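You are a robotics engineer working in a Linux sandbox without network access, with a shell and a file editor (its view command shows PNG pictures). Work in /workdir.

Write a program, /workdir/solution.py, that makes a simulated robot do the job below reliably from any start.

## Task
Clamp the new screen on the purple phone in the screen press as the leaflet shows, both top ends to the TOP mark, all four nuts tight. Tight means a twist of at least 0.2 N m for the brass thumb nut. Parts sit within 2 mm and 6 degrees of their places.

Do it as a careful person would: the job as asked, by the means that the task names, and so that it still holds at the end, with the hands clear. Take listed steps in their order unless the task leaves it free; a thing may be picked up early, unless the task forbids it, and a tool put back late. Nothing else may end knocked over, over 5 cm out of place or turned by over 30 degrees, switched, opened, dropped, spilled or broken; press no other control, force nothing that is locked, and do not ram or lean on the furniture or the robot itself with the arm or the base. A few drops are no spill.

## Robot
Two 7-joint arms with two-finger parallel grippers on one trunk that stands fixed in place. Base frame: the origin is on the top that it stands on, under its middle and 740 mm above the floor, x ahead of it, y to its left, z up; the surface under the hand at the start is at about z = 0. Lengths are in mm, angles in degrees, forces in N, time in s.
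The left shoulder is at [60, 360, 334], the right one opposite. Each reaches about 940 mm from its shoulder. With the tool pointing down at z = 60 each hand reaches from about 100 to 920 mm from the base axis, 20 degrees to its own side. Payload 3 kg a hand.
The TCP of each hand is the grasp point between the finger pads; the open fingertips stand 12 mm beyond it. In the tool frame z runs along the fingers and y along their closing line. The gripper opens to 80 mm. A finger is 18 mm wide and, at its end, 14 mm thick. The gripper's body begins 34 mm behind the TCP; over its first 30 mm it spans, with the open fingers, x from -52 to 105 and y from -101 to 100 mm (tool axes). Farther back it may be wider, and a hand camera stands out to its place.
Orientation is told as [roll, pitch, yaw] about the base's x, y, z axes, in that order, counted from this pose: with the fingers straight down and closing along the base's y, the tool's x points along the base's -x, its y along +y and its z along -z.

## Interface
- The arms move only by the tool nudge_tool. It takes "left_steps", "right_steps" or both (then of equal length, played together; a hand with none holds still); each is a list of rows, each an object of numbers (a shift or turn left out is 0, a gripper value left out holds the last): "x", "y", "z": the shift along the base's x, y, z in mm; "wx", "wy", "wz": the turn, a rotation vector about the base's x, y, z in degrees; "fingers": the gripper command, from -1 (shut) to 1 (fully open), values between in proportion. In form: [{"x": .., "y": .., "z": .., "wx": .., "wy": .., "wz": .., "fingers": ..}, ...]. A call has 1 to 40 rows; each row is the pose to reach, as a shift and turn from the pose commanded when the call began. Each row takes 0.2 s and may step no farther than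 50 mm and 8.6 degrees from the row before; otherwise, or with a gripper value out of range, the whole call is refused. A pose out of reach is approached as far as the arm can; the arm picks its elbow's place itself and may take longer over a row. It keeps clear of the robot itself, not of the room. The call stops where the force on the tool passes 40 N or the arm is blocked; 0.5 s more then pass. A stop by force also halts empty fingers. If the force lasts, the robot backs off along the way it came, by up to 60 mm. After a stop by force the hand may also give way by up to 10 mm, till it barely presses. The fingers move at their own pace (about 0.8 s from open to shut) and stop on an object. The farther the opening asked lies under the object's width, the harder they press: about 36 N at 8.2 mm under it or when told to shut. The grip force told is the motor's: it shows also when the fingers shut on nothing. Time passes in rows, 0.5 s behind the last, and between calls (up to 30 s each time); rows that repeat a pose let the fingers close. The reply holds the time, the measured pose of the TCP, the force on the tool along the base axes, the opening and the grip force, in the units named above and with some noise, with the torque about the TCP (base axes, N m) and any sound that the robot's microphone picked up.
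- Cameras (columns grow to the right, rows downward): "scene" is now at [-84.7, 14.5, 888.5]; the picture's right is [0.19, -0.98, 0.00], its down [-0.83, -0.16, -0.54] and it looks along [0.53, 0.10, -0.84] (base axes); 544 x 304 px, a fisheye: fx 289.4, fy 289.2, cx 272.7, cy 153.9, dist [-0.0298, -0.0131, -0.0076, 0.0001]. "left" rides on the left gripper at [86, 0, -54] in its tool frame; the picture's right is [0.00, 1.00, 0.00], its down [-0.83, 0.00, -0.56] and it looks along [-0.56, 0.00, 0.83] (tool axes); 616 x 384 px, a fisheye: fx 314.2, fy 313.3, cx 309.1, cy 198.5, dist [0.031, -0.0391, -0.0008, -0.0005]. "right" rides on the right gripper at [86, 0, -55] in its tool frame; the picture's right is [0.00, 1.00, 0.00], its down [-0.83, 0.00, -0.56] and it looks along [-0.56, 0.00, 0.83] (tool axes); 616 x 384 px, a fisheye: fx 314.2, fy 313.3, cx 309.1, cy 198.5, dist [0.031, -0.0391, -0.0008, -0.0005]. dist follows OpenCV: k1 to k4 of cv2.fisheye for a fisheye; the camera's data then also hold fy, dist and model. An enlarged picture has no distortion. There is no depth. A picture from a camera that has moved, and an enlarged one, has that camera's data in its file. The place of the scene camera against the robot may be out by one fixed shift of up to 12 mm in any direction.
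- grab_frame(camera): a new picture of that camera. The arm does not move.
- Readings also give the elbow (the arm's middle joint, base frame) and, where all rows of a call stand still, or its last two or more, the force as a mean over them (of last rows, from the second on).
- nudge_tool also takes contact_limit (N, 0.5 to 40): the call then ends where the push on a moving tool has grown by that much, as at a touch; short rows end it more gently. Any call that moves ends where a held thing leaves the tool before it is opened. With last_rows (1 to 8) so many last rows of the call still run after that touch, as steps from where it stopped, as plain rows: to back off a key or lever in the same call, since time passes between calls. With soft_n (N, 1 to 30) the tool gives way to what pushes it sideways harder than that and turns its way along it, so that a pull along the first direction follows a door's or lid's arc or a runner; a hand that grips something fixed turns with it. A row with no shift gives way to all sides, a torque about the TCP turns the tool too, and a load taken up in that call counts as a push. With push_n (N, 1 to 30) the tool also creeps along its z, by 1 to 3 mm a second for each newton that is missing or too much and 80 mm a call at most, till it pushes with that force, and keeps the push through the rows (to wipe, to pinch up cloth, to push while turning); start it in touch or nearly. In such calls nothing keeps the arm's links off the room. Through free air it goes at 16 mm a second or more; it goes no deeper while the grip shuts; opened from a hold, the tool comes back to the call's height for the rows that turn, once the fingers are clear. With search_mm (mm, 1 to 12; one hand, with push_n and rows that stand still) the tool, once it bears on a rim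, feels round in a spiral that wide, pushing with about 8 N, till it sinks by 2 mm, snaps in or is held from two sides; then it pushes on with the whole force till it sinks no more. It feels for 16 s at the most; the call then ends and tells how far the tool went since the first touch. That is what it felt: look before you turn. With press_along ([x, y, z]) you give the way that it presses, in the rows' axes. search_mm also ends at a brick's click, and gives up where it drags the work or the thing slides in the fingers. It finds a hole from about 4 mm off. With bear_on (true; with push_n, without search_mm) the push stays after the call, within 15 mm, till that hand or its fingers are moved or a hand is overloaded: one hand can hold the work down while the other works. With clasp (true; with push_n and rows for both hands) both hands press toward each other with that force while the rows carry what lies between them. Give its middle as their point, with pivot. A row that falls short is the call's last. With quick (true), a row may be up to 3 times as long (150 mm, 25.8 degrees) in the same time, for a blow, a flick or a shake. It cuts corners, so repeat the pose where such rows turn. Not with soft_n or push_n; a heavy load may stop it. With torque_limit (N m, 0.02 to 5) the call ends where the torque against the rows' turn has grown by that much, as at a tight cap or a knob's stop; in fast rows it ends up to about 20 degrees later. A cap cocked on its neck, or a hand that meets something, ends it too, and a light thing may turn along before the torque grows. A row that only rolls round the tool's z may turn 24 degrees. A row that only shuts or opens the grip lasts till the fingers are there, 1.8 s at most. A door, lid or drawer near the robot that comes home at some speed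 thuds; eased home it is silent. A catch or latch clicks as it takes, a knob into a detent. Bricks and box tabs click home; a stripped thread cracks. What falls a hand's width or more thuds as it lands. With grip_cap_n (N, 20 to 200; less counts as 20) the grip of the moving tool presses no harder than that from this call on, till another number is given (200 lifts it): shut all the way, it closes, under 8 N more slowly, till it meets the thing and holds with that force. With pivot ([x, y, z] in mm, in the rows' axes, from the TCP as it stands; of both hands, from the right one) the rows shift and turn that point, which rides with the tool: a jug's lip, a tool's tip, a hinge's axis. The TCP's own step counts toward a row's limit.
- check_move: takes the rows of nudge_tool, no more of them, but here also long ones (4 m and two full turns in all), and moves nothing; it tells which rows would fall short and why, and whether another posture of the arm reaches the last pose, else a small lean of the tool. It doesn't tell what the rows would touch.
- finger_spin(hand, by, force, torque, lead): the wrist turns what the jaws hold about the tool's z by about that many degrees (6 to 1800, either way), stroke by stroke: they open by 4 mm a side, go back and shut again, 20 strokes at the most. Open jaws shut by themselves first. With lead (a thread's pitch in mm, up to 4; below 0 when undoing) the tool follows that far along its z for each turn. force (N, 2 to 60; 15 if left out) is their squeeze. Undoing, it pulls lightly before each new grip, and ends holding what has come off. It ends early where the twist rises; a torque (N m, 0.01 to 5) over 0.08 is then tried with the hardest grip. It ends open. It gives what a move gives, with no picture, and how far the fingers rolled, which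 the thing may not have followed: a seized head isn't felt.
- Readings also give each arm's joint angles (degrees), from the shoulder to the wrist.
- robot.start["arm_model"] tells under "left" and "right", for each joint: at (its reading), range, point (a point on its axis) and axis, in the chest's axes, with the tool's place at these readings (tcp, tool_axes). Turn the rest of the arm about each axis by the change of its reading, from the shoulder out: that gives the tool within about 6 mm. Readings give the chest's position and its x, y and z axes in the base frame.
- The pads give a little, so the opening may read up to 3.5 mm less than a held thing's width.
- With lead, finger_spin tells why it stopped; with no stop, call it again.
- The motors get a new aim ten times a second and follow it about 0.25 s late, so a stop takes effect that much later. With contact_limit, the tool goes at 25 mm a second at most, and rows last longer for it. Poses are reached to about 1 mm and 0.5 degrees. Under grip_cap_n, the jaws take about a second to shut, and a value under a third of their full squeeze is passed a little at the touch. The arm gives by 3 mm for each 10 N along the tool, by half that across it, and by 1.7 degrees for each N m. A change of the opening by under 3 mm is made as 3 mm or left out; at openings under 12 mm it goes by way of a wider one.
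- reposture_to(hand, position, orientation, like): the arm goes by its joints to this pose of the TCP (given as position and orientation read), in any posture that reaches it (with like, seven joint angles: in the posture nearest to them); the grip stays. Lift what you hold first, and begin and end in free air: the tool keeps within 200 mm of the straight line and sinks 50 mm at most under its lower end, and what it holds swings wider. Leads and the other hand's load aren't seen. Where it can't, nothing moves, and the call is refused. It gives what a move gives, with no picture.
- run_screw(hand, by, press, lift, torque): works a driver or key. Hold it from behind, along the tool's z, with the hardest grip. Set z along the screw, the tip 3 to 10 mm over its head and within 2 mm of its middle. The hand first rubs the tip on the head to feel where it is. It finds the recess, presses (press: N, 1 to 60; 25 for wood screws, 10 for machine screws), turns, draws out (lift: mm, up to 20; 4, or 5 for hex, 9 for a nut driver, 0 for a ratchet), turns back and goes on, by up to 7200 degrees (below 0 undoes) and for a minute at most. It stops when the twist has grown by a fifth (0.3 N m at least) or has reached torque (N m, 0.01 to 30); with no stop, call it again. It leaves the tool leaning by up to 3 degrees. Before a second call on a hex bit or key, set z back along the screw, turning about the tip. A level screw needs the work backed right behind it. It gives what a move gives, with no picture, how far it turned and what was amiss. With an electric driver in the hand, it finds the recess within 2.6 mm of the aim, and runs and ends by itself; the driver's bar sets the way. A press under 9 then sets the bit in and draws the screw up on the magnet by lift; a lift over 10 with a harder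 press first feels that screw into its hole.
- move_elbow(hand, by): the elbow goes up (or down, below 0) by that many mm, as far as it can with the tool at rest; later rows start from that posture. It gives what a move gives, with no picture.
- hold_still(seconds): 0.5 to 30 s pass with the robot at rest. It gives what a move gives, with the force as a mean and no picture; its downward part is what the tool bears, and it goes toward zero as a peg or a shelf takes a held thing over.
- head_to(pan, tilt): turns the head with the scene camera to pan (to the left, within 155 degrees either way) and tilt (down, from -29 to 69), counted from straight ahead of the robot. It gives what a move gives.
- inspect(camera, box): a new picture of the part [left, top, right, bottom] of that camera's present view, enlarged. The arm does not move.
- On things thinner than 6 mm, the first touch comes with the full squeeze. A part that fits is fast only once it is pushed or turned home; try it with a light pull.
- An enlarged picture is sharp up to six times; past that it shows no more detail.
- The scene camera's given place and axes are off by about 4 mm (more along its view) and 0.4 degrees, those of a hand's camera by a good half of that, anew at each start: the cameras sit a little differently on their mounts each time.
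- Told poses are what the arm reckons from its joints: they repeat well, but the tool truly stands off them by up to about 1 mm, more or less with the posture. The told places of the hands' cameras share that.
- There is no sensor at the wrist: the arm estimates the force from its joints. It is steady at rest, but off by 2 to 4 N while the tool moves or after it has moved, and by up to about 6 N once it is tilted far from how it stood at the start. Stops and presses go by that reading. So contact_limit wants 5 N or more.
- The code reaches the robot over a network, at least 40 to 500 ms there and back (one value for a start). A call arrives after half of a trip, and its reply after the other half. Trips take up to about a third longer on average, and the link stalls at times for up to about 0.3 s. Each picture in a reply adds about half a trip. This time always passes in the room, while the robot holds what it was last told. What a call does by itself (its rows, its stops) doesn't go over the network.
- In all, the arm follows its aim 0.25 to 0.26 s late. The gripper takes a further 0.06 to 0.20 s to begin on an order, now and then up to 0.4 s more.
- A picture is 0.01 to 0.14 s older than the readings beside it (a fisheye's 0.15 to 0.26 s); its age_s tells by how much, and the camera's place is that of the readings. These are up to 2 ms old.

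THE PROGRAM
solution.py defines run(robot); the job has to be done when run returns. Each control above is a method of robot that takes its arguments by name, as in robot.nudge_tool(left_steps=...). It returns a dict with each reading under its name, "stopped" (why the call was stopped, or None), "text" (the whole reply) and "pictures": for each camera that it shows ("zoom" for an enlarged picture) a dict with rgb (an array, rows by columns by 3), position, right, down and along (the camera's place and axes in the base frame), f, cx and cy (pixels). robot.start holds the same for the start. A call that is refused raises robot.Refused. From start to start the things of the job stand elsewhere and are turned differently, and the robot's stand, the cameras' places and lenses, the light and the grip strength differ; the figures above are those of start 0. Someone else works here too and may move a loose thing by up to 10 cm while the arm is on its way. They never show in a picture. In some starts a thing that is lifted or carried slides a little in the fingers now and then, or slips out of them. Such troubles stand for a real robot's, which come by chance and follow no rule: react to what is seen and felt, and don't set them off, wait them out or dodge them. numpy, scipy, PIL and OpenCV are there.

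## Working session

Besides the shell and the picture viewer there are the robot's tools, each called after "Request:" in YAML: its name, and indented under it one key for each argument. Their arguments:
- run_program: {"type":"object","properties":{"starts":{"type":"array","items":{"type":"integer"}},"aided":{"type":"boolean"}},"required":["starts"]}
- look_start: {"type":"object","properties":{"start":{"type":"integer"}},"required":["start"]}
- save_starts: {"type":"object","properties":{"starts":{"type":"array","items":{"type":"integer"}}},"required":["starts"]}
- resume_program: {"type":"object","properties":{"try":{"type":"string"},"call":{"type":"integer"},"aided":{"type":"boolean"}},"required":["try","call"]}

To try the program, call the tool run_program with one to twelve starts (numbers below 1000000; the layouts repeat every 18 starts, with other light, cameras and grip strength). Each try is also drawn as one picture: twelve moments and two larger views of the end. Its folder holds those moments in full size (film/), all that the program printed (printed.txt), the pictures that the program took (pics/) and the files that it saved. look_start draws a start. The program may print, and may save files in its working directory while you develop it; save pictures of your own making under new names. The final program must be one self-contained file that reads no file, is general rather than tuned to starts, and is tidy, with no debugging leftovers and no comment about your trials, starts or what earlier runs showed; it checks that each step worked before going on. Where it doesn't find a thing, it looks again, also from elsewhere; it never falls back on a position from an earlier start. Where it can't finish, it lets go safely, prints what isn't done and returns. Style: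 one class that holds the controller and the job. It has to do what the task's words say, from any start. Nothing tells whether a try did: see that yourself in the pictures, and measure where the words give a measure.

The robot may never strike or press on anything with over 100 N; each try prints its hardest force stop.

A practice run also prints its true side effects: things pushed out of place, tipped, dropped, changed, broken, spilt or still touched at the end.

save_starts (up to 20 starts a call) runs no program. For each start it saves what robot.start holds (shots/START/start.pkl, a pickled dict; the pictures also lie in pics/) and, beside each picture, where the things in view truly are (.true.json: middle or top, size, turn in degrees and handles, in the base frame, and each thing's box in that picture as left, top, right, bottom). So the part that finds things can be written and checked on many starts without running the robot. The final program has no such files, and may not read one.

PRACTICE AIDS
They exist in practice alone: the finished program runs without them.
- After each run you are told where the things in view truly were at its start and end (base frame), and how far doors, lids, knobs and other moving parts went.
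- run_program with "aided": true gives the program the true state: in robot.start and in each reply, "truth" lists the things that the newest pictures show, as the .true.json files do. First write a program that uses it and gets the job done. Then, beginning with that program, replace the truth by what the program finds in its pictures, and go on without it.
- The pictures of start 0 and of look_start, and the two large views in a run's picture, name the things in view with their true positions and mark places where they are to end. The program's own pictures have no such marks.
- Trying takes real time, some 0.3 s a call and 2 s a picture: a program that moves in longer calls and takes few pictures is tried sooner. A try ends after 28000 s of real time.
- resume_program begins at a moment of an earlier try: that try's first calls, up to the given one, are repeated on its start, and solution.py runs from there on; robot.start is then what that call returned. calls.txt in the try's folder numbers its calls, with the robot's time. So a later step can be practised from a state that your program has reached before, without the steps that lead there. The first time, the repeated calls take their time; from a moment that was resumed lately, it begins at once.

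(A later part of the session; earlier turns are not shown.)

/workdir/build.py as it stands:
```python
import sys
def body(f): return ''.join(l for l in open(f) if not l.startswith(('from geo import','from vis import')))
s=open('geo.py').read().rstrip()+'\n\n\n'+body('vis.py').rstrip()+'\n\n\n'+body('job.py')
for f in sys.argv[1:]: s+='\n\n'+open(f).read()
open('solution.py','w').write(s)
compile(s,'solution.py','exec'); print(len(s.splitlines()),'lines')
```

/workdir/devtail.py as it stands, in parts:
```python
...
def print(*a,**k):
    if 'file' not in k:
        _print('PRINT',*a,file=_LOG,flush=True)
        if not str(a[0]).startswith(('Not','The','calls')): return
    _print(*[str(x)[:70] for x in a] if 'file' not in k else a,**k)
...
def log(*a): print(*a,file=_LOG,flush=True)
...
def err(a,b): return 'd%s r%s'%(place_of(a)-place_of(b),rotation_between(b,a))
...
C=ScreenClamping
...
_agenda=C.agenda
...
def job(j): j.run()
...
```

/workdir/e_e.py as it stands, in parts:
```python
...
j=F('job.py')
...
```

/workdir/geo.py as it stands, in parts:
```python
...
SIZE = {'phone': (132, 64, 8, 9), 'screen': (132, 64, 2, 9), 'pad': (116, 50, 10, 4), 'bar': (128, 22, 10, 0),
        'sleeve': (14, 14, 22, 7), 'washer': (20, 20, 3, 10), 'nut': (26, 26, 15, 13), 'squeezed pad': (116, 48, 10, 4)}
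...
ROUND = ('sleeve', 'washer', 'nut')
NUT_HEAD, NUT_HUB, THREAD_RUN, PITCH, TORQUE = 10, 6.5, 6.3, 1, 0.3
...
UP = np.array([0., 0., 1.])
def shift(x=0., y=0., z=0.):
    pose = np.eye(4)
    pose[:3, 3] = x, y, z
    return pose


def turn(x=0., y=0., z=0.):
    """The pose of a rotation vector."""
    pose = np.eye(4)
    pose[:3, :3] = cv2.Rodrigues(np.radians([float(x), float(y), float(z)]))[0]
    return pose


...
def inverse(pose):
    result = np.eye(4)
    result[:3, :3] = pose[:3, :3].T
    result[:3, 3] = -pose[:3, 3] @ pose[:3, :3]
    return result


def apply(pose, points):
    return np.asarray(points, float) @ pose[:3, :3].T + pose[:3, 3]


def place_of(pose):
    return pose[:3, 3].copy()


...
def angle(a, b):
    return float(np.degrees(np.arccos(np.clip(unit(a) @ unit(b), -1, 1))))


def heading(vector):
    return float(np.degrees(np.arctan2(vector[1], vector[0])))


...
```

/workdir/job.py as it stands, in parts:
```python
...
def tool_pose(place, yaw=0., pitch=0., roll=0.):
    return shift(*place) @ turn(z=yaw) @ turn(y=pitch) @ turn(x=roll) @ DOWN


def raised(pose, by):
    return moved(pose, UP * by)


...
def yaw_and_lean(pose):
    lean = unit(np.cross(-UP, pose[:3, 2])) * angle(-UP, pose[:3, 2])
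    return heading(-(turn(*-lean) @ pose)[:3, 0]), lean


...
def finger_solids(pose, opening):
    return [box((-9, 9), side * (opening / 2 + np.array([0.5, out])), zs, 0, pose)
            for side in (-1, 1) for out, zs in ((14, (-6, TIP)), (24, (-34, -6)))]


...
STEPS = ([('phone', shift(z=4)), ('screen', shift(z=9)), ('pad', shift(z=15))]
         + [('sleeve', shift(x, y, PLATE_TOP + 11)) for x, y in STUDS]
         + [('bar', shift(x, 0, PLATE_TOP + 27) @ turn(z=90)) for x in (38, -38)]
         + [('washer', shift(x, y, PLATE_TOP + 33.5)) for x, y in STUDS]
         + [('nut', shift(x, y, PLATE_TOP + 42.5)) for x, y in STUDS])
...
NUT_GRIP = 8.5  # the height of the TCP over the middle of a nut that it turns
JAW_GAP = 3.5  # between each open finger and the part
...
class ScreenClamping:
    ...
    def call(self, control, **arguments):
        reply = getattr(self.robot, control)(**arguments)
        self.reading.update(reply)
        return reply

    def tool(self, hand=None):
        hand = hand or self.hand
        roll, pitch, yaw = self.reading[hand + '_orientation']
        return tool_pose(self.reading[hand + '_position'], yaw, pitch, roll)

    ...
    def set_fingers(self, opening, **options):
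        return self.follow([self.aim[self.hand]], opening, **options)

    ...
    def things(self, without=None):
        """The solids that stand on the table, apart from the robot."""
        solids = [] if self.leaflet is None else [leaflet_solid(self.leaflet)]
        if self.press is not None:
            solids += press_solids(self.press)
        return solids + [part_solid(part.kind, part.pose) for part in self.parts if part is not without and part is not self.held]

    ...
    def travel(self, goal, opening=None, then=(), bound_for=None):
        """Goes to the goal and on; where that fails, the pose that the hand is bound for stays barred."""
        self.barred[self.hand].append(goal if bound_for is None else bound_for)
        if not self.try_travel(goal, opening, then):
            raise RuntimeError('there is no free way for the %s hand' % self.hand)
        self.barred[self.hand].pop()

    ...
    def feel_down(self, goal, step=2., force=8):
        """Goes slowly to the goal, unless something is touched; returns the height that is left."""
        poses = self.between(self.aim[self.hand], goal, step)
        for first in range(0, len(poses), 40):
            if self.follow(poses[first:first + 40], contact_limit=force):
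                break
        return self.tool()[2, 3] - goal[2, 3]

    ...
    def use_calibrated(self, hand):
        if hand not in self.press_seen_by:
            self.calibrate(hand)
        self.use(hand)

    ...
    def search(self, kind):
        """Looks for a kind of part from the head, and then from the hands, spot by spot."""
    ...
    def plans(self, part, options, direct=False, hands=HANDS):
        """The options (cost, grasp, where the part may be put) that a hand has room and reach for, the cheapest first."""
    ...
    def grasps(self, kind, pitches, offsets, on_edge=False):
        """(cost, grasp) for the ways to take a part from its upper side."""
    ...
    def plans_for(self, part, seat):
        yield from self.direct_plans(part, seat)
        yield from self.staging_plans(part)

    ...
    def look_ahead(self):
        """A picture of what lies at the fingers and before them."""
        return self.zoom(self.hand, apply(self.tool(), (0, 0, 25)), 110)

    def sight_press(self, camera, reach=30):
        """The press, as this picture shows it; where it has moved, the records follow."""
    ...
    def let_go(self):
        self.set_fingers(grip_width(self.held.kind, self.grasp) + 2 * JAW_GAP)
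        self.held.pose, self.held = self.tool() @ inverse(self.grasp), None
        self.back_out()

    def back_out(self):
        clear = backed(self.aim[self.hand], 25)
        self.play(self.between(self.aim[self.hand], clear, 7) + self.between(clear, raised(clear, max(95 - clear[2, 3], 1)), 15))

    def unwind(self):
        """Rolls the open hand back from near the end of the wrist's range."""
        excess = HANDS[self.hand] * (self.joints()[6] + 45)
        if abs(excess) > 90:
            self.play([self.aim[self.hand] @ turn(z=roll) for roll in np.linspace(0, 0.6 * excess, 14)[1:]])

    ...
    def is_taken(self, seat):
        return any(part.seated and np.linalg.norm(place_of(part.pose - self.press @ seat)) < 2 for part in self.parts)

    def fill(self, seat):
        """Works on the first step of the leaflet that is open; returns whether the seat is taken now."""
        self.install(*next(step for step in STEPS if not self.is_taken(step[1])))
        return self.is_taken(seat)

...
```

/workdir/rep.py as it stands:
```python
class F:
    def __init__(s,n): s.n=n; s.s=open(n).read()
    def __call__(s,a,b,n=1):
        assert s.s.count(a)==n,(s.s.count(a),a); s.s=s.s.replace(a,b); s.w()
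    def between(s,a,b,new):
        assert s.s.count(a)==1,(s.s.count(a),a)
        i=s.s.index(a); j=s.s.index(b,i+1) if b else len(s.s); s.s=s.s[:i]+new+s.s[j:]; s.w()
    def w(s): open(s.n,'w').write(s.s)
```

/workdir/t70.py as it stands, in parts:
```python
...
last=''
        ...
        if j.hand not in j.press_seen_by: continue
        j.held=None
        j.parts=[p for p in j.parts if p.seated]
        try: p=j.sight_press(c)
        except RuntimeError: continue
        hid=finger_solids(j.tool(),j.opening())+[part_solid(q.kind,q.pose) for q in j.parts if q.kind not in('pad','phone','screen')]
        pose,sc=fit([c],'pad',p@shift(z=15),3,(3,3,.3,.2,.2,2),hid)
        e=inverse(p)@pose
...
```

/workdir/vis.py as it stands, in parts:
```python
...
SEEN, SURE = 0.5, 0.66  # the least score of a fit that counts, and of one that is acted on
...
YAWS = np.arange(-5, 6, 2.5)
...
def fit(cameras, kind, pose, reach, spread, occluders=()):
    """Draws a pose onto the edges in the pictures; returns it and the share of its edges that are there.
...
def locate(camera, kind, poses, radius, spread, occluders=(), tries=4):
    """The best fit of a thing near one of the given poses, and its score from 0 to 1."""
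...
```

```bash
cd /workdir && grep -n "" runs/032_start554/log.txt | sed -n '432,482p' | grep -v "fit \|inspect\|reposture" | cut -c1-200; echo; grep -n "" runs/032_start563/log.txt | sed -n '755,815p' | grep -v "inspect\|reposture" | cut -c1-200; grep -n "40 N\|limit" runs/032_start521/log.txt | grep -v contact_limit | cut -c1-250
```

```text
434:   #284 t458 nudge_tool l {'contact_limit': 8} p[278.4, -230.5, 21.7] o[-0.1, 0.1, 177.2] F[1.1, 0.2, -0.2] w26.6 g0 el[228, 136, 502] q7=-94 q4=106 q3=24
435:FELT d[-0.1   0.08  0.4 ] r[ 0.1  -0.1  -0.26]
436:   #285 t460 nudge_tool l {'grip_cap_n': 200} p[278.4, -230.5, 21.7] o[-0.1, 0.1, 177.2] F[1.2, 0.2, -0.2] w18.6 g41 el[228, 136, 502] q7=-94 q4=106 q3=24
437:   #286 t462 nudge_tool l  p[278.2, -230.4, 59.8] o[-0.1, 0.1, 177.2] F[0.8, 0.2, -0.4] w18.6 g41 el[222, 150, 524] q7=-95 q4=107 q3=26
438:   #288 t464 nudge_tool l  p[211.6, -2.4, 82.8] o[0.0, 0.1, 179.5] F[0.7, 1.1, -1.3] w18.6 g41 el[141, 263, 635] q7=-100 q4=156 q3=35
442:INHAND washer d[-0.    0.51  1.1 ] r[ 0.   -0.28  0.03] now [-0.09  0.61 -9.1 ] yaw 150.3 tilt 0.4
444:PRESS d[ 0.1  -0.06 -0.25] r[0.01 0.03 0.06]
445:   #291 t466 nudge_tool l  p[211.9, -2.4, 82.0] o[0.0, 0.1, 179.5] F[0.2, 1.0, -1.3] w18.6 g42 el[142, 262, 635] q7=-100 q4=156 q3=34
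446:   #292 t470 nudge_tool l {'contact_limit': 8} p[213.1, -6.7, 71.5] o[0.8, 0.8, 179.5] F[0.0, -7.7, 11.1] w2.6 g41 el[154, 253, 628] q7=-94 q4=156 q3=30 STOP stopped in row 12 (left hand): F chang
447:FELT d[ 1.24 -4.36 13.88] r[-0.91 -0.45 -0.11]
448:PRINT the washer is not in the fingers
449:===== recover call 292
450:   #293 t471 nudge_tool l  p[213.4, -7.0, 71.8] o[0.9, 0.8, 179.6] F[-0.1, -0.4, -0.8] w8.6 g0 el[154, 253, 628] q7=-94 q4=156 q3=30
451:   #295 t474 nudge_tool l  p[211.8, -3.0, 118.9] o[-0.1, 0.3, 179.6] F[0.3, -0.3, -1.9] w8.6 g0 el[93, 284, 650] q7=-112 q4=158 q3=42
452:PRINT the arm fell short
453:===== recover call 295
454:   #297 t476 nudge_tool l  p[212.0, -2.9, 125.5] o[-0.1, 0.3, 179.6] F[0.6, 0.2, -0.7] w8.6 g0 el[84, 287, 652] q7=-114 q4=158 q3=42
457:   #302 t483 nudge_tool l  p[211.1, -3.6, 133.3] o[-0.1, -0.1, -90.1] F[2.4, -0.1, -0.1] w79.7 g0 el[80, 294, 653] q7=-25 q4=158 q3=24
460:PRESS d[-0.25 -0.18 -0.07] r[ 0.03 -0.01  0.11]
462:SEAT washer None
463:   #306 t489 nudge_tool l  p[213.4, -7.3, 157.4] o[-0.1, 0.0, -14.9] F[0.7, -0.3, -0.4] w79.7 g0 el[60, 308, 656] q7=47 q4=156 q3=30
465:STOCK 2.8s
466:   #309 t494 nudge_tool l  p[196.3, -70.0, 241.0] o[20.1, -0.1, -14.9] F[-0.1, 0.4, -0.9] w79.7 g0 el[81, 279, 650] q7=67 q4=130 q3=37
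476:STOCK 4.5s 
477:     nut [ 377.37 -116.06   10.5 ] yaw -7.8 tilt 0.0 0.91 TRUE [378.0, -115.0, 11.0] yaw -90.0 tilt 0 
478:     nut [ 410.18 -157.06   10.5 ] yaw -29.2 tilt 0.0 0.93 TRUE [411.0, -156.0, 11.0] yaw 9.0 tilt 0 
479:     nut [ 318.97 -243.2     7.93] yaw -40.0 tilt 0.0 0.97 TRUE [318.0, -241.0, 11.0] yaw -82.0 tilt 0
480:PRINT the washer is not where it was
481:===== recover call 310
482:   #312 t500 nudge_tool l  p[196.1, -70.3, 246.3] o[20.0, -0.1, -14.9] F[1.2, 1.1, -1.7] w79.7 g0 el[78, 281, 650] q7=66 q4=130 q3=37

756:  fit sight_press press 0.45 d[-0.61  0.75  0.72] r[ 0.02 -0.02  0.11]
757:  fit sight_press loaded press 0.58 d[0.49 1.48 0.22] r[ 0.09 -0.01 -0.34]
758:  fit sight_press loaded press 0.52 d[-0.04 -0.02  0.04] r[ 0.   0.1 -0.1]
759:PRESS d[0.49 1.48 0.22] r[ 0.09 -0.01 -0.34]
760:   #491 t1056 nudge_tool r {'contact_limit': 8} p[212.0, 74.5, 70.0] o[0.1, -0.1, 75.2] F[-1.4, 0.2, -1.0] w38.8 g0 el[132, -206, 613] q7=1 q4=144 q3=9
761:FELT d[ 0.04 -0.63 -0.58] r[0.12 0.07 0.  ]
762:   #492 t1107 finger_spin r  p[210.9, 74.7, 69.0] o[-0.1, 0.5, 74.5] F[0.1, 0.1, -0.7] w39.7 g0 el[126, -203, 612] q7=0 q4=144 q3=6
763:      TEXT ['fingers rolled: 720.0', 'strokes: 6']
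765:  fit sight_press press 0.47 d[-0.6   0.74  0.84] r[ 0.02 -0.02  0.14]
766:  fit sight_press loaded press 0.51 d[0.56 1.44 0.45] r[ 0.06  0.01 -0.25]
767:  fit sight_press loaded press 0.67 d[ 0.07  0.55 -0.48] r[-0.08 -0.02 -0.01]
768:PRESS d[ 0.    0.   -1.33] r[-0.08 -0.03  0.  ]
769:   #494 t1109 nudge_tool r {'contact_limit': 8} p[212.5, 78.1, 65.7] o[0.1, 0.1, 74.5] F[-0.7, -0.5, 0.2] w39.7 g0 el[129, -199, 610] q7=0 q4=144 q3=6
770:FELT d[ 0.05  0.28 -1.18] r[-0.07  0.12 -0.  ]
771:   #495 t1160 finger_spin r  p[211.0, 74.6, 63.8] o[-0.3, 1.0, 74.8] F[0.1, -0.6, -0.8] w37.8 g0 el[130, -199, 610] q7=1 q4=144 q3=6
772:      TEXT ['fingers rolled: 720.0', 'strokes: 6']
774:  fit sight_press press 0.28 d[ 0.12  0.34 -0.29] r[ 0.02 -0.04 -0.03]
775:  fit sight_press loaded press 0.64 d[ 0.09  0.14 -1.17] r[-0.03  0.    0.04]
776:PRESS d[ 0.09  0.14 -1.17] r[-0.03  0.    0.04]
777:   #497 t1161 nudge_tool r {'contact_limit': 8} p[212.6, 77.1, 65.3] o[0.0, 0.0, 74.8] F[-1.2, -0.4, 0.2] w37.8 g0 el[131, -200, 610] q7=1 q4=144 q3=7
778:FELT d[ 0.05 -0.78  0.19] r[ 0.  0. -0.]
779:   #498 t1176 finger_spin r  p[211.7, 77.7, 64.8] o[0.0, 0.1, 73.0] F[0.1, 1.2, -2.0] w37.3 g0 el[134, -200, 609] q7=4 q4=144 q3=8 STOP the twist at the wrist rose to the torque asked for
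780:      TEXT ['fingers rolled: 46.0', 'strokes: 2', 'stopped: the twist at the wrist rose to the torque asked for']
782:NUTYAW [] -> [] 46.0 the twist at the wrist rose to
783:   #500 t1178 nudge_tool r  p[212.1, 77.9, 95.2] o[0.0, 0.1, 73.0] F[0.4, -0.4, -1.4] w37.3 g0 el[123, -223, 624] q7=2 q4=144 q3=10
784:   #502 t1179 nudge_tool r  p[212.0, 77.1, 142.7] o[0.0, -0.1, 74.8] F[0.3, 0.8, 1.5] w79.8 g0 el[103, -257, 641] q7=-2 q4=145 q3=12
786:  fit sight_press press 0.68 d[-1.46  1.1   0.67] r[ 0.01 -0.03  0.33]
787:PRESS d[-1.46  1.1   0.67] r[ 0.01 -0.03  0.33]
789:SEAT nut d[ 1.4   2.96 -0.26] r[ 0.22  0.55 -0.08]
790:PRINT the nut is not seen to sit in its place
791:===== recover call 504
792:   #506 t1181 nudge_tool r  p[211.8, 77.3, 147.4] o[0.0, 0.0, 74.8] F[-0.1, -0.4, -0.8] w79.8 g0 el[101, -260, 642] q7=-2 q4=145 q3=12
793:   #509 t1185 nudge_tool r  p[212.5, 78.6, 142.4] o[-0.1, 0.2, 165.0] F[0.2, -0.4, -0.1] w79.8 g0 el[108, -257, 640] q7=-91 q4=144 q3=20
795:  fit sight_press press 0.55 d[-1.26  0.92  0.13] r[0.01 0.06 0.25]
796:  fit sight_press loaded press 0.34 d[-1.32  0.31 -0.04] r[0.1  0.05 0.21]
797:  fit sight_press loaded press 0.69 d[0.22 0.04 0.15] r[-0.01  0.03 -0.04]
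798:PRESS d[0.   0.   0.37] r[-0.06  0.06 -0.  ]
800:SEAT nut d[ 0.4  -0.19  0.11] r[0.45 0.2  0.02]
801:===== g ['nut', array([38., 52.])] call 511
802:   #513 t1190 nudge_tool r  p[360.9, -87.7, 107.3] o[-0.3, -0.1, 59.9] F[-0.5, 0.7, -0.6] w79.8 g0 el[138, -291, 644] q7=-17 q4=155 q3=3
804:  fit in_order nut 0.54 d[ 0.01  0.01 -0.05] r[ 0.23  0.19 -0.01]
805:  fit in_order nut 0.85 d[ 0.02  0.01 -0.03] r[-0.04 -0.08 -0.  ]
806:STOCK 0.1s 
807:     nut [360.28 -88.21  10.5 ] yaw 95.1 tilt 0.0 0.94 TRUE [360.0, -89.0, 11.0] yaw -134.0 tilt 0
808:PLAN True nut direct right cost 0.31 pick [360.28 -88.21  18.3 ] yaw 170.1 lean [0. 0.] put [315.17  -0.98  65.3 ] yaw 165.0 lean [0. 0.]
809:   #518 t1195 nudge_tool r  p[360.9, -87.8, 49.6] o[0.1, 0.0, 170.0] F[-0.3, -0.4, -0.6] w33.4 g0 el[198, -271, 616] q7=-116 q4=153 q3=12
811:  fit sight_again nut 0.80 d[-0.14 -0.51  0.78] r[0. 0. 0.]
812:  fit sight_again nut 0.80 d[-0.04 -0.05 -0.04] r[ 0.  0. -0.]
813:   #520 t1199 nudge_tool r {'contact_limit': 8} p[360.3, -88.4, 17.9] o[0.2, 0.0, 170.0] F[-0.4, 0.7, -0.5] w33.4 g0 el[221, -251, 596] q7=-113 q4=151 q3=6
814:FELT d[-0.05 -0.05 -0.4 ] r[-0.2   0.03 -0.07]
815:   #521 t1200 nudge_tool r {'grip_cap_n': 200} p[360.4, -88.3, 18.0] o[0.1, 0.0, 170.0] F[0.5, 0.3, 0.1] w25.0 g23 el[221, -251, 597] q7=-113 q4=151 q3=6
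```

```bash
cd /workdir && cat > t71.py <<'E'
import glob,re,numpy as np,sys
np.set_printoptions(suppress=True,precision=1,linewidth=200)
rows=[]
for f in sorted(sum([glob.glob('runs/%s_start*/log.txt'%a) for a in sys.argv[1:]],[])):
    L=open(f).read().split('\n'); kind=None
    for i,l in enumerate(L):
        if l.startswith('====='): kind=None
        if l.startswith('INHAND'): kind=l.split()[1]
        if l.startswith('FELT') and kind:
            d=np.array([float(x) for x in re.search(r'd\[(.*?)\]',l).group(1).split()])
            k=i-1
            while 'nudge_tool' not in L[k]: k-=1
            m=re.search(r'nudge_tool (\w) .*?p(\[.*?\]) o(\[.*?\]) F(\[.*?\]) w([\d.]+).*q4=(\d+) q3=(-?\d+)',L[k])
            rows.append((np.hypot(*d[:2]),f.split('/')[1],i+1,kind,m.group(1),m.group(2),m.group(4),d,m.group(6),m.group(7))); kind=None
rows.sort(key=lambda r:-r[0])
print(len(rows))
for r in rows[:10]: print('%.1f'%r[0],*r[1:])
print('left folded')
for r in rows:
    if r[4]=='l' and int(r[8])>=155 and r[3] in('washer','sleeve'): print('%.1f'%r[0],*r[1:])
E
python t71.py 027 030 032 | cut -c1-150
```

```text
561
4.5 032_start554 447 washer l [213.1, -6.7, 71.5] [0.0, -7.7, 11.1] [ 1.2 -4.4 13.9] 156 30
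1.7 030_start358 92 phone r [312.5, 36.1, 31.3] [-2.8, -0.6, 2.4] [0.  1.7 1.5] 141 -4
1.2 032_start476 274 sleeve r [366.2, -1.3, 81.7] [1.6, -1.5, 2.0] [ 0.8  0.9 45. ] 143 6
1.2 032_start521 75 phone r [263.0, 33.7, 37.3] [0.0, -1.4, -1.2] [0.2 1.2 5. ] 148 13
1.2 030_start339 271 sleeve r [366.3, -53.3, 39.3] [4.1, 0.7, 0.8] [ 1.1 -0.2  0.5] 149 -2
1.1 030_start358 391 bar r [314.3, 74.6, 61.6] [-2.9, -2.7, 1.7] [ 0.8  0.9 11.4] 135 21
1.1 027_start6 85 phone r [312.6, -16.2, 31.2] [1.2, 3.7, 1.5] [-0.2  1.1  1.6] 148 16
1.1 030_start218 144 pad r [263.1, 35.8, 41.0] [0.6, 0.6, 3.2] [-0.2  1.1  1.3] 146 -10
1.1 030_start301 546 washer l [365.3, -53.2, 59.5] [0.0, 0.2, 5.2] [ 0.8 -0.8  1.4] 134 5
1.1 032_start457 411 washer l [263.0, -103.2, 59.6] [-2.7, 1.8, 4.7] [ 0.9 -0.6  1.9] 136 6
left folded
4.5 032_start554 447 washer l [213.1, -6.7, 71.5] [0.0, -7.7, 11.1] [ 1.2 -4.4 13.9] 156 30
1.0 027_start6 274 sleeve l [261.6, 22.2, 81.7] [-1.9, -0.3, 0.5] [-0.1 -1.  44.3] 156 36
0.9 030_start301 512 washer l [261.2, 22.7, 59.8] [-0.1, 0.6, 3.2] [ 0.6 -0.6  1.6] 157 1
0.8 032_start498 488 washer l [213.2, 73.1, 60.7] [-0.1, 0.3, -0.7] [ 0.6 -0.6  1.4] 165 44
0.7 032_start554 520 washer l [211.8, -3.3, 75.0] [1.4, 0.1, 0.0] [ 0.5 -0.6 17. ] 157 4
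0.7 030_start239 518 washer l [211.5, 73.2, 61.3] [0.8, 0.8, 2.4] [ 0.6 -0.4  1.8] 163 12
0.7 032_start418 546 washer l [212.0, 73.2, 60.8] [1.7, 1.4, 3.2] [ 0.7 -0.1  1.6] 164 25
0.7 027_start0 502 washer l [260.3, 22.9, 59.4] [-0.8, 2.3, 5.0] [ 0.5 -0.5  1.4] 156 23
0.7 030_start381 473 washer l [212.2, -3.0, 60.0] [1.1, -0.5, 1.6] [ 0.7 -0.1  1.8] 155 22
0.7 030_start281 510 washer l [212.9, 73.3, 60.8] [-1.1, 0.9, 4.1] [0.7 0.  1.3] 163 7
0.7 032_start623 500 washer l [315.3, 72.7, 59.4] [-0.9, -1.1, 3.1] [ 0.4 -0.6  1.6] 157 13
0.7 032_start418 474 washer l [211.2, -3.1, 59.5] [-0.7, 1.4, 1.9] [ 0.1 -0.7  1.7] 156 0
0.6 032_start554 599 washer l [212.2, 73.5, 60.8] [1.6, 0.2, -1.6] [0.3 0.6 1.6] 163 13
0.6 027_start10 483 washer l [261.3, 22.5, 59.8] [0.6, 1.0, 3.4] [-0.1 -0.6  1.9] 156 -11
0.6 032_start623 538 washer l [210.7, 72.5, 60.9] [0.4, -0.4, 1.0] [ 0.3 -0.6  1.5] 164 39
0.6 027_start17 455 washer l [313.7, 72.4, 59.5] [-1.9, -0.2, 1.0] [-0.3 -0.5  1.2] 158 -5
0.6 030_start320 702 washer l [316.5, 73.0, 59.5] [-0.3, 0.1, 0.9] [ 0.2 -0.6  1.7] 158 1
0.6 027_start4 567 washer l [210.2, 73.0, 60.5] [0.0, 0.8, 0.9] [ 0.1 -0.6  1. ] 164 29
0.5 030_start218 489 washer l [212.8, 72.7, 61.1] [-0.9, -0.8, 6.8] [ 0.4 -0.3  1.7] 164 27
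0.5 032_start604 340 sleeve l [261.0, 22.5, 37.6] [0.8, -0.4, 0.4] [ 0.1 -0.5  2.1] 156 -3
0.5 032_start563 433 washer l [211.0, -3.2, 59.7] [1.3, -0.2, 5.1] [ 0.  -0.5  1.5] 155 26
0.5 027_start6 522 washer l [261.9, 23.6, 59.7] [-1.6, 0.6, 0.6] [0.5 0.2 1.7] 157 1
0.5 032_start498 415 washer l [213.1, -2.8, 59.2] [-1.5, 0.9, 1.1] [ 0.4 -0.2  1.2] 155 26
0.5 032_start498 453 washer l [316.3, 73.5, 59.4] [-0.6, 1.4, -0.4] [-0.2 -0.4  1.4] 158 14
0.5 030_start381 511 washer l [316.5, 73.3, 68.7] [1.1, -1.8, 1.1] [ 0.5  0.  10.4] 158 10
0.5 032_start661 533 washer l [262.4, 22.8, 59.2] [-1.9, 0.8, 5.3] [ 0.3 -0.4  1.2] 156 19
0.5 030_start320 660 washer l [212.7, -3.0, 59.6] [0.3, 2.0, 2.9] [ 0.1 -0.5  1.6] 155 28
0.5 030_start320 740 washer l [212.5, 73.4, 61.1] [1.0, -0.1, 2.4] [ 0.5 -0.   1.6] 163 19
0.4 030_start381 548 washer l [212.0, 73.0, 61.1] [0.5, 0.2, 1.0] [ 0.3 -0.3  1.8] 164 29
0.4 032_start563 474 washer l [315.5, 72.7, 59.7] [0.8, -1.5, 2.1] [ 0.2 -0.4  1.5] 157 14
0.4 032_start521 483 washer l [213.3, 74.3, 61.3] [1.5, -0.5, -0.1] [ 0.2 -0.4  2.6] 164 12
0.4 032_start418 510 washer l [315.4, 74.0, 69.8] [-1.3, -0.5, 0.6] [ 0.3  0.2 11.8] 158 10
0.4 027_start4 186 sleeve l [210.1, -2.3, 59.9] [-1.3, 0.4, -0.4] [-0.4  0.1 23.6] 156 10
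0.4 030_start239 441 washer l [210.5, -3.0, 59.3] [1.0, -0.3, 1.4] [-0.1 -0.4  1.6] 155 30
0.4 030_start198 490 washer l [260.3, 22.9, 59.6] [-1.7, 0.5, 0.1] [-0.3 -0.2  1.4] 155 25
0.4 030_start262 583 washer l [260.8, 23.3, 69.5] [-1.2, -1.1, 1.8] [-0.4 -0.  11.7] 156 -19
0.4 030_start281 475 washer l [316.0, 73.3, 59.4] [-1.0, 1.7, 2.4] [-0.1 -0.3  1.2] 158 -4
0.4 032_start476 471 washer l [262.3, 73.0, 59.5] [-0.3, 1.5, 0.9] [0.3 0.1 1.5] 163 15
0.4 030_start218 412 washer l [212.7, -3.1, 60.0] [0.2, -1.1, 2.3] [-0.1 -0.3  2.1] 155 30
0.4 027_start4 532 washer l [314.4, 73.2, 59.1] [-0.5, -1.4, 4.9] [ 0.  -0.3  0.8] 158 5
0.3 032_start418 234 sleeve l [315.8, 73.2, 38.4] [-1.8, 0.4, 4.7] [-0.3 -0.2  1.3] 157 -4
0.3 032_start623 461 washer l [210.6, -3.2, 59.9] [1.4, -0.5, 2.2] [ 0.3 -0.1  1.9] 156 14
0.3 032_start646 492 washer l [259.4, 73.5, 59.3] [-0.5, 0.0, 3.3] [-0.2  0.2  1.4] 164 12
0.3 030_start281 439 washer l [212.3, -2.8, 59.7] [1.0, 1.1, -0.6] [ 0.2 -0.2  1.5] 156 -1
0.3 030_start358 528 washer l [261.1, 72.7, 59.4] [-0.7, 0.7, 6.9] [ 0.3 -0.1  1.3] 162 29
0.3 032_start521 445 washer l [316.7, 73.5, 59.8] [-1.3, 1.4, 7.4] [ 0.1 -0.3  1.9] 158 -8
0.3 027_start17 491 washer l [210.1, 72.7, 61.1] [-2.2, 0.4, 2.2] [ 0.2 -0.2  1.6] 163 3
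0.3 032_start521 402 washer l [213.6, -2.8, 68.3] [-1.1, 0.4, 2.2] [ 0.2 -0.1 10.2] 155 37
0.3 030_start339 465 washer l [261.8, 22.8, 59.7] [-1.9, 1.0, 4.2] [ 0.2 -0.1  2. ] 156 -1
0.3 027_start4 222 sleeve l [315.0, 73.2, 37.8] [-0.5, 1.6, 2.6] [ 0.1 -0.2  1.8] 157 5
0.3 030_start218 454 washer l [316.6, 73.0, 60.3] [2.0, -0.2, 5.1] [0.2 0.  1.9] 158 -0
0.2 032_start438 470 washer l [261.2, 22.6, 59.9] [-0.6, -0.6, 2.5] [ 0.2 -0.   1.9] 156 16
0.2 027_start4 496 washer l [211.1, -2.6, 59.4] [1.0, 1.3, 3.6] [-0.1 -0.2  0.9] 156 13
0.2 032_start554 562 washer l [315.5, 73.4, 59.2] [0.5, 0.0, 0.6] [0.2 0.1 1.1] 158 1
0.2 032_start563 509 washer l [211.7, 73.2, 61.2] [1.0, -1.0, 1.7] [0.1 0.1 1.4] 164 46
0.2 032_start418 196 sleeve l [211.8, -2.7, 37.7] [-2.1, 0.4, 6.6] [ 0.1 -0.1  1.7] 155 -2
0.1 027_start17 419 washer l [209.7, -3.2, 59.8] [-2.3, 1.1, 1.1] [-0.  -0.1  1.7] 156 -1
0.1 032_start604 589 washer l [261.7, 22.9, 59.9] [-0.1, 1.3, 0.2] [ 0.  -0.1  2. ] 156 17
0.1 030_start239 483 washer l [315.5, 73.6, 60.0] [-0.4, 0.1, 1.7] [-0.1  0.   1.5] 156 -4
```

```bash
cd /workdir && cat stress.py; grep -n "def locate" -A14 vis.py; sed -n 80,120p fake.py
```

```text
TRIES=30
_seat=C.seat_part
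_rng=None
def _drop(s,seat):
    global _rng
    if _rng is None: _rng=np.random.default_rng(SEED+int(abs(s.shoulder['left'][0]*1000+s.press[0,3]*1000)))
    kind=s.held.kind
    if DROPS.get(kind,0)<=0 or _rng.random()>CHANCE.get(kind,1): return _seat(s,seat)
    DROPS[kind]-=1
    goal=s.press_seen_by[s.hand]@seat@s.grasp
    above=raised(goal,STUD_TOP+12-(seat[2,3]-SIZE[kind][2]/2))
    poses=next(s.routes(above))
    left=np.array([np.linalg.norm((p-above)[:2,3]) for p in poses])
    k=int(np.argmin(np.abs(left-_rng.uniform(10,150))))
    if k>6: s.play(poses[:k-5]); poses=poses[k-5:]; k=5
    poses=poses[:k+3]
    R=s.rows(poses+poses[-1:]*2)
    for r in R[s.hand+'_steps'][k:]: r['fingers']=min((s.opening()+14)/40-1,1.)
    s.call('nudge_tool',**R); s.aim[s.hand]=poses[-1]
    s.call('hold_still',seconds=1.5)
    log('PRINT-ish TESTDROP',kind)
    raise RuntimeError('test drop')
C.seat_part=_drop
_lf=C.look_for
def _look_for(s,kind,place,yaws):
    try: _lf(s,kind,place,yaws)
    finally:
        T=[t for t in s.reading.get('truth',[]) if {'phone':'body'}.get(kind,kind) in t['name'].split()[-1]]
        log('LANDED',kind,len(s.loose(kind)),s.wanted(kind),[(apply(inverse(s.press),t['centre']).round().tolist(),t['tilt']) for t in T],'|',[(apply(inverse(s.press),place_of(p.pose)).round().tolist(),round(angle(p.pose[:3,2],UP)),round(float(p.score),2)) for p in s.loose(kind)])
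C.look_for=_look_for
C.agenda=lambda s:_agenda(s)[SKIP:LAST]
CAP=1100
def _cap(s,*a,**k):
    if _N["calls"]>CAP: raise TimeoutError('cap')
wrapm('install',before=_cap)
def _spin(s,seat,height):
    s.held=None
    s.call('finger_spin',hand=s.hand,by=300,force=15,torque=TORQUE,lead=PITCH); s.aim[s.hand]=s.tool()
    if s.opening()<33: s.set_fingers(36)
    s.unwind(); s.back_out(); return True
C.spin=_spin
284:def locate(camera, kind, poses, radius, spread, occluders=(), tries=4):
285-    """The best fit of a thing near one of the given poses, and its score from 0 to 1."""
286-    pixel = np.linalg.norm(place_of(camera.pose) - place_of(poses[0])) / camera.focus[0]
287-    step = max(0.6 if kind in ROUND else 1.0, 0.8 * pixel) * (2 if kind == 'leaflet' else 1)
288-    best = poses[0], 0
289-    for _, pose in slide_templates(camera, kind, poses, radius, step, occluders)[:tries]:
290-        pose, score = fit([camera], kind, top_end_first(camera, kind, pose), 2.5 * step, spread, occluders)
291-        if kind in COLOUR:
292-            score *= min(1, 0.3 + colour_share(camera, kind, pose, occluders))
293-        if kind in COLOUR and kind not in BORE:  # it cannot stand in something else
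294-            score *= np.interp(clearance([pose], part_balls(kind, np.eye(4)), occluders), (-8, -2.5), (0.6, 1))
295-        if kind in ROUND and abs(pose[2, 2]) < 0.8:  # on its side it has few marks to be known by
296-            doubt = abs(unit(place_of(camera.pose - pose)) @ pose[:3, 2]) / 0.22 if kind == 'washer' else (score / 0.85) ** 2
297-            score *= min(1, doubt) * (1 if kind == 'nut' else min(1, 1.3 * stands_out(camera, kind, pose)))
298-        if score > best[1]:
    return state(f)
if __name__=='__main__':
  PDROP=float(sys.argv[2])
  for n in map(int,sys.argv[3:]):
    rng=np.random.default_rng(int(sys.argv[1])*100+n); LOG=[]; job.print=lambda t:LOG.append(str(t)); t=time.process_time()
    r=Robot(n); r.width=lambda:0; j=J(r); w=world(n)
    for k in('press','mat','leaflet','parts','ribs'): setattr(j,k,getattr(w,k))
    for kind in('sleeve','washer','nut','bar'):
        while len(j.loose(kind))<j.wanted(kind): p=SimpleNamespace(**vars(j.loose(kind)[0])); p.pose=moved(p.pose,(0,-35*len(j.loose(kind)),0)); j.parts.append(p)
    for p in j.parts:
        if p.kind in RIBS: j.laid_out[p.kind]=p.pose
    j.run()
    T=collections.Counter(l for l in LOG if not l.startswith('drop'))
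    print(n,dict(r.n),{k:round(v) for k,v in r.worst.items()},'%.0fs'%(time.process_time()-t),{k[:44]:v for k,v in T.items() if 'clamped' not in k},*([l for l in LOG if l.startswith('drop ')][-1:] if 'Not' in LOG[-1] else []),flush=True)
```

```bash
cd /workdir && mkdir -p bak5 && cp geo.py vis.py job.py bak5/ && python - <<'E'
from rep import F
f=F('job.py')
f("""        if np.linalg.norm(error[:2, 3]) > (1.4 if kind == 'pad' else 2.5) or abs(error[2, 3] - 0.25) > 2.75 + THREAD_RUN * (kind == 'nut'):
            return False
""","""        leeway = 1.4 if kind == 'pad' else 4.5 if kind in ROUND else 2.5  # a round part so near can only be on its stud
        if np.linalg.norm(error[:2, 3]) > leeway or abs(error[2, 3] - 0.25) > 2.75 + THREAD_RUN * (kind == 'nut'):
            return False
""")
f("""            plan = next((plan for plan in itertools.islice(self.plans_for(part, seat), 30)
""","""            if kind == 'nut' and np.linalg.norm((part.pose - self.press @ seat)[:2, 3]) < 4.5:  # it is on its stud after all
                part.pose, part.seated = self.press @ seat, True
                return None
            plan = next((plan for plan in itertools.islice(self.plans_for(part, seat), 30)
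""")
f("""            if kind == 'nut' and plan.grasp[2, 2] < -0.98:
""","""            if kind == 'nut' and angle(self.tool()[:3, 2], -UP) < 1.5:  # one that is held askew is left to be taken anew
""")
f("""        place = place_of(self.press @ seat)
        others = [""","""        if not (self.is_taken(seat) or self.fill(seat)):
            return False
        place = place_of(self.press @ seat)
        others = [""")
f("""        if before is None:
            raise RuntimeError('a nut is not""","""        if before is None:
            self.parts, self.unsure = others, True
            raise RuntimeError('a nut is not""")
f("""    def comb(self, camera""","""    def centre_pad(self):
        \"\"\"Returns whether the pad still lies in its place; where it has been knocked aside, draws it back under the bars.\"\"\"
        pad = next(part for part in self.parts if part.kind == 'pad')
        plan = next(self.plans(pad, [(cost, grasp, [pad.pose]) for cost, grasp in self.grasps('pad', (0,), (0,))]), None)
        if not plan:
            raise RuntimeError('no hand reaches the pad')
        seat, opening = inverse(self.press) @ pad.pose, SIZE['pad'][1] + 4 * JAW_GAP
        self.use_calibrated(plan.hand)
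        self.travel(raised(pad.pose @ plan.grasp, 60), opening, bound_for=pad.pose @ plan.grasp)
        camera = self.look_ahead()
        target, hiding = self.sight_press(camera) @ seat, finger_solids(self.tool(), opening) + self.things(pad)
        pose, score = locate(camera, 'pad', [target @ turn(z=yaw) for yaw in YAWS], 8, (3, 3, .3, .2, .2, 2), hiding)
        if score < SEEN:
            raise RuntimeError('the pad is not to be seen')
        error = inverse(target) @ pose
        if np.linalg.norm(error[:2, 3]) < 1.5 and abs(heading(error[:3, 0])) < 4:
            return True
        if self.feel_down(pose @ plan.grasp) < 2:
            self.set_fingers(0, grip_cap_n=22)
            self.feel_down(target @ plan.grasp, 1)
            self.set_fingers(opening)
        self.back_out()
        return False

    def comb(self, camera""")
f("""for kind, seat in STEPS if kind == 'nut'])
""","""for kind, seat in STEPS if kind == 'nut']
                + [('centre the pad', self.centre_pad)])
""")
E
grep -n "def top_end_first" -A16 vis.py; grep -n "def press_solids" -A16 geo.py; grep -n "def hidden" -A22 geo.py
```

```text
453:def top_end_first(camera, kind, pose):
454-    """The pose with its x toward the phone's green board or the screen's green label."""
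455-    def green_share(way):
456-        colours = patch_colours(camera, way, (25, 58), (-22, 22), 1)
457-        return colour_mask('green', colours).sum() / max(len(colours), 1)
458-
459-    return max((pose, pose @ turn(z=180)), key=green_share) if kind in MARKINGS else pose
460-
461-
462-def lettering(camera, press):
463-    """How much dark print the press's plate has where the TOP mark belongs."""
464-    light = patch_colours(camera, press, (74, 92), (-6, 6), PLATE_TOP).mean(1)
465-    return 1 - np.percentile(light, 5) / np.median(light) if len(light) else 0
466-
467-
468-def hand_eye(cameras, presses, occluders):
469-    """The error of a hand camera's mount, and the press's pose, from its fits in pictures from several sides."""
184:def press_solids(pose):
185-    solids = [box((-95, 95), (-67.5, 67.5), (-BED_TOP, PLATE_TOP), 5, pose)]
186-    for x, y in STUDS:
187-        i, j = np.sign(x), np.sign(y)
188-        solids += [box((x - 3, x + 3), (y - 3, y + 3), (0, STUD_TOP), 3, pose),
189-                   box((66.3 * i, 71.3 * i), (20.5 * j, 37.3 * j), (0, GUIDE_TOP), 0, pose),
190-                   box((54.5 * i, 71.3 * i), (32.3 * j, 37.3 * j), (0, GUIDE_TOP), 0, pose)]
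191-    return solids
192-
193-
194-def mat_solid(press):
195-    return box((-335, 335), (-100, 178), (-BED_TOP, MAT_TOP - BED_TOP), 5, press)
196-
197-
198-def peg_solids(press):
199-    return [box((x - 3, x + 3), (y - 3, y + 3), (-BED_TOP, PEG_TOP - BED_TOP), 3, press) for x, y in PEGS]
200-
130:def hidden(points, eye, solids):
131-    """Which points a solid hides from the eye."""
132-    sight = points[:, None] + unit(eye - points)[:, None] * np.r_[2:30:1.5, 30:130:3][:, None]
133-    low, high = sight.min((0, 1), initial=np.inf), sight.max((0, 1), initial=-np.inf)
134-    result = np.zeros(len(points), bool)
135-    for solid in solids:
136-        if (np.abs(place_of(solid[0]) - np.clip(place_of(solid[0]), low, high)) < extent(solid)).all():
137-            result |= (distance(solid, sight) < 0).any(1)
138-    return result
139-
140-
141-def height_span(kind, pose):
142-    """The lowest and the highest z of a part."""
143-    half, along = np.array(SIZE[kind][:3]) / 2, np.abs(pose[2, :3])
144-    reach = half[0] * np.hypot(*along[:2]) + half[2] * along[2] if kind in ROUND else half @ along
145-    return pose[2, 3] - reach, pose[2, 3] + reach
146-
147-
148-def grid(xs, ys, zs, radius):
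149-    return np.array(list(itertools.product(xs, ys, zs, [radius])), float)
150-
151-
152-def part_balls(kind, pose):
```

```bash
cd /workdir && python - <<'E'
from rep import F
f=F('fake.py')
f("if __name__=='__main__':","""_pn=[0]
def _loc(c,k,poses,*a): _pn[0]+=1; return poses[2]@shift(2*(_pn[0]%2),1*(_pn[0]%2)),.9
job.locate=_loc
if __name__=='__main__':""")
s=open('t70.py').read()
s=s.replace("pose,sc=fit([c],'pad',p@shift(z=15),3,(3,3,.3,.2,.2,2),hid)","pad=[q for q in j.parts if q.kind=='pad'][0]; pose,sc=locate(c,'pad',[p@shift(z=15)@turn(z=y) for y in YAWS],8,(3,3,.3,.2,.2,2),finger_solids(j.tool(),j.opening())+j.things(pad))").replace("        j.held=None\n","        j.held=None\n        if not last.startswith('tighten') or j.tool()[2,3]<120: continue\n")
open('t72.py','w').write(s)
E
(OMP_NUM_THREADS=1 timeout 500 python fake.py 1 0 0 1 2 6 7 8 11 > fake_a.txt 2>&1 &); for s in 498 563 604; do OMP_NUM_THREADS=1 python t72.py 032_start$s 500 2>&1 | cut -c38-110 | tr '\n' ';'; echo; done; sleep 240; cut -c1-200 fake_a.txt
```

```text
] pad -0.4 -1.2 yaw -0.7 sc 0.77;] pad -0.3 -1.6 yaw -0.7 sc 0.93;] pad -0.3 -1.3 yaw -0.8 sc 0.91;] pad -0.3 -1.7 yaw -0.5 sc 0.93;] pad -0.2 -1.3 yaw -0.5 sc 0.91;.] pad -0.3 -1.6 yaw -0.7 sc 0.92;.] pad -0.1 -1.4 yaw -0.8 sc 0.94;)] pad -0.2 -1.8 yaw -0.5 sc 0.93;
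] pad 1.4 0.6 yaw -0.0 sc 0.83;] pad -0.7 0.1 yaw 0.2 sc 0.79;] pad -0.3 0.3 yaw 0.2 sc 0.90;] pad 2.2 -0.2 yaw 0.4 sc 0.76;] pad -0.5 0.6 yaw -0.2 sc 0.77;] pad -0.3 -0.3 yaw 0.2 sc 0.86;] pad -0.6 0.5 yaw 0.2 sc 0.79;.] pad -1.4 0.1 yaw 0.2 sc 0.82;)] pad -0.8 -0.2 yaw 0.2 sc 0.83;)] pad 2.1 -0.2 yaw 0.4 sc 0.76;
] pad -0.6 0.2 yaw -0.2 sc 0.87;] pad -0.8 -0.1 yaw -0.4 sc 0.93;.] pad -0.6 0.1 yaw -0.5 sc 0.97;)] pad -0.4 -0.5 yaw -0.3 sc 0.92;.] pad -0.6 0.1 yaw -0.4 sc 0.86;.] pad -0.4 -0.2 yaw -0.4 sc 0.95;.] pad -1.0 -0.0 yaw -0.5 sc 0.91;)] pad -0.3 -0.4 yaw -0.7 sc 0.95;
0 {'check': 120, 'nudge': 232, 'direct': 17, 'repose': 11} {'q3': 60, 'q5': 36, 'ely': 456, 'post': -132, 'wz': -222} 38s {}
1 {'check': 118, 'nudge': 231, 'direct': 17, 'repose': 12} {'q3': 54, 'q5': 28, 'ely': 436, 'post': -105, 'wz': -220} 36s {}
2 {'check': 127, 'nudge': 244, 'direct': 17, 'repose': 16, 'stage': 1} {'q3': 48, 'q5': 45, 'ely': 421, 'post': -100, 'wz': -191} 45s {}
6 {'check': 116, 'nudge': 226, 'direct': 17, 'repose': 8} {'q3': 43, 'q5': 41, 'ely': 458, 'post': -110, 'wz': -221} 37s {}
7 {'check': 118, 'nudge': 230, 'repose': 15, 'direct': 17} {'q3': 58, 'q5': 43, 'ely': 420, 'post': -135, 'wz': -222} 42s {}
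8 {'check': 117, 'nudge': 227, 'direct': 17, 'repose': 8} {'q3': 51, 'q5': 41, 'ely': 413, 'post': -144, 'wz': -221} 39s {}
```

```bash
cd /workdir && python - <<'E'
from rep import F
f=F('job.py')
f("""            self.feel_down(target @ plan.grasp, 1)
""","""            self.feel_down(target @ shift(*error[:2, 3] / 2) @ plan.grasp, 1)  # half the way, then it is looked at again
""")
E
cat > exp.py <<'E'
_S={'blind':None,'first':True}
def _r(s):
    if 'rng' not in _S: _S['rng']=np.random.default_rng(int(abs(s.shoulder['left'][0]*1000+s.press[0,3]*1000)))
    return _S['rng']
_seat=C.seat_part
def _off(s,seat):
    if s.held.kind=='pad':
        r=_r(s); a=r.uniform(0,360); d=r.choice([0,2.5,2.5,3.5]); o=turn(z=a)[:2,0]*d; y=r.uniform(-3,3)*(d>0)
        log('PRINT-ish PADOFF',o,y); seat=shift(*o)@seat@turn(z=y)
    return _seat(s,seat)
C.seat_part=_off
_conf=C.confirm
def _confirm(s,kind,seat,aside=0):
    ok=_conf(s,kind,seat,aside)
    if kind=='pad' and not ok and not aside:
        s.parts=[p for p in s.parts if p.kind!='pad']+[SimpleNamespace(kind=kind,pose=s.press@seat,score=1,seated=True,camera=None)]; s.unsure=False; return True
    return ok
C.confirm=_confirm
def _spin(s,seat,height):
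    if _S['first'] and s.held:
        _S['first']=False; log('PRINT-ish LETGO'); return s.let_go()
    if not s.held:
        s.feel_down(tool_pose(apply(s.sight_press(s.look_ahead())@seat,(0,0,height+NUT_GRIP)),yaw_and_lean(s.tool())[0]),2)
    s.held=None; _S['spun']=True
    s.call('finger_spin',hand=s.hand,by=300,force=15,torque=TORQUE,lead=PITCH); s.aim[s.hand]=s.tool()
    if s.opening()<33: s.set_fingers(36)
    s.unwind(); s.back_out(); return True
C.spin=_spin
_ti=C.tighten
def tighten(s,seat):
    if _S['blind'] is None: _S['blind']=int(_r(s).choice([1,2,2])); log('PRINT-ish BLIND',_S['blind'])
    _S['spun']=False; _ti(s,seat); return _S['spun']
C.tighten=tighten
_ss=C.sight_seat
def _sight(s,*a,**k):
    r=_ss(s,*a,**k)
    if _S['blind']: _S['blind']-=1; return None
    return r
C.sight_seat=_sight
C.agenda=lambda s:_agenda(s)[:-4]+_agenda(s)[-1:]
_loc=locate
def locate(c,kind,poses,radius,*a,**k):
    r=_loc(c,kind,poses,radius,*a,**k)
    if kind=='pad' and radius==8: log('PRINT-ish PAD %.2f'%r[1],err(r[0],poses[2]))
    return r
E
python build.py devtail.py exp.py
```

```text
2073 lines
```

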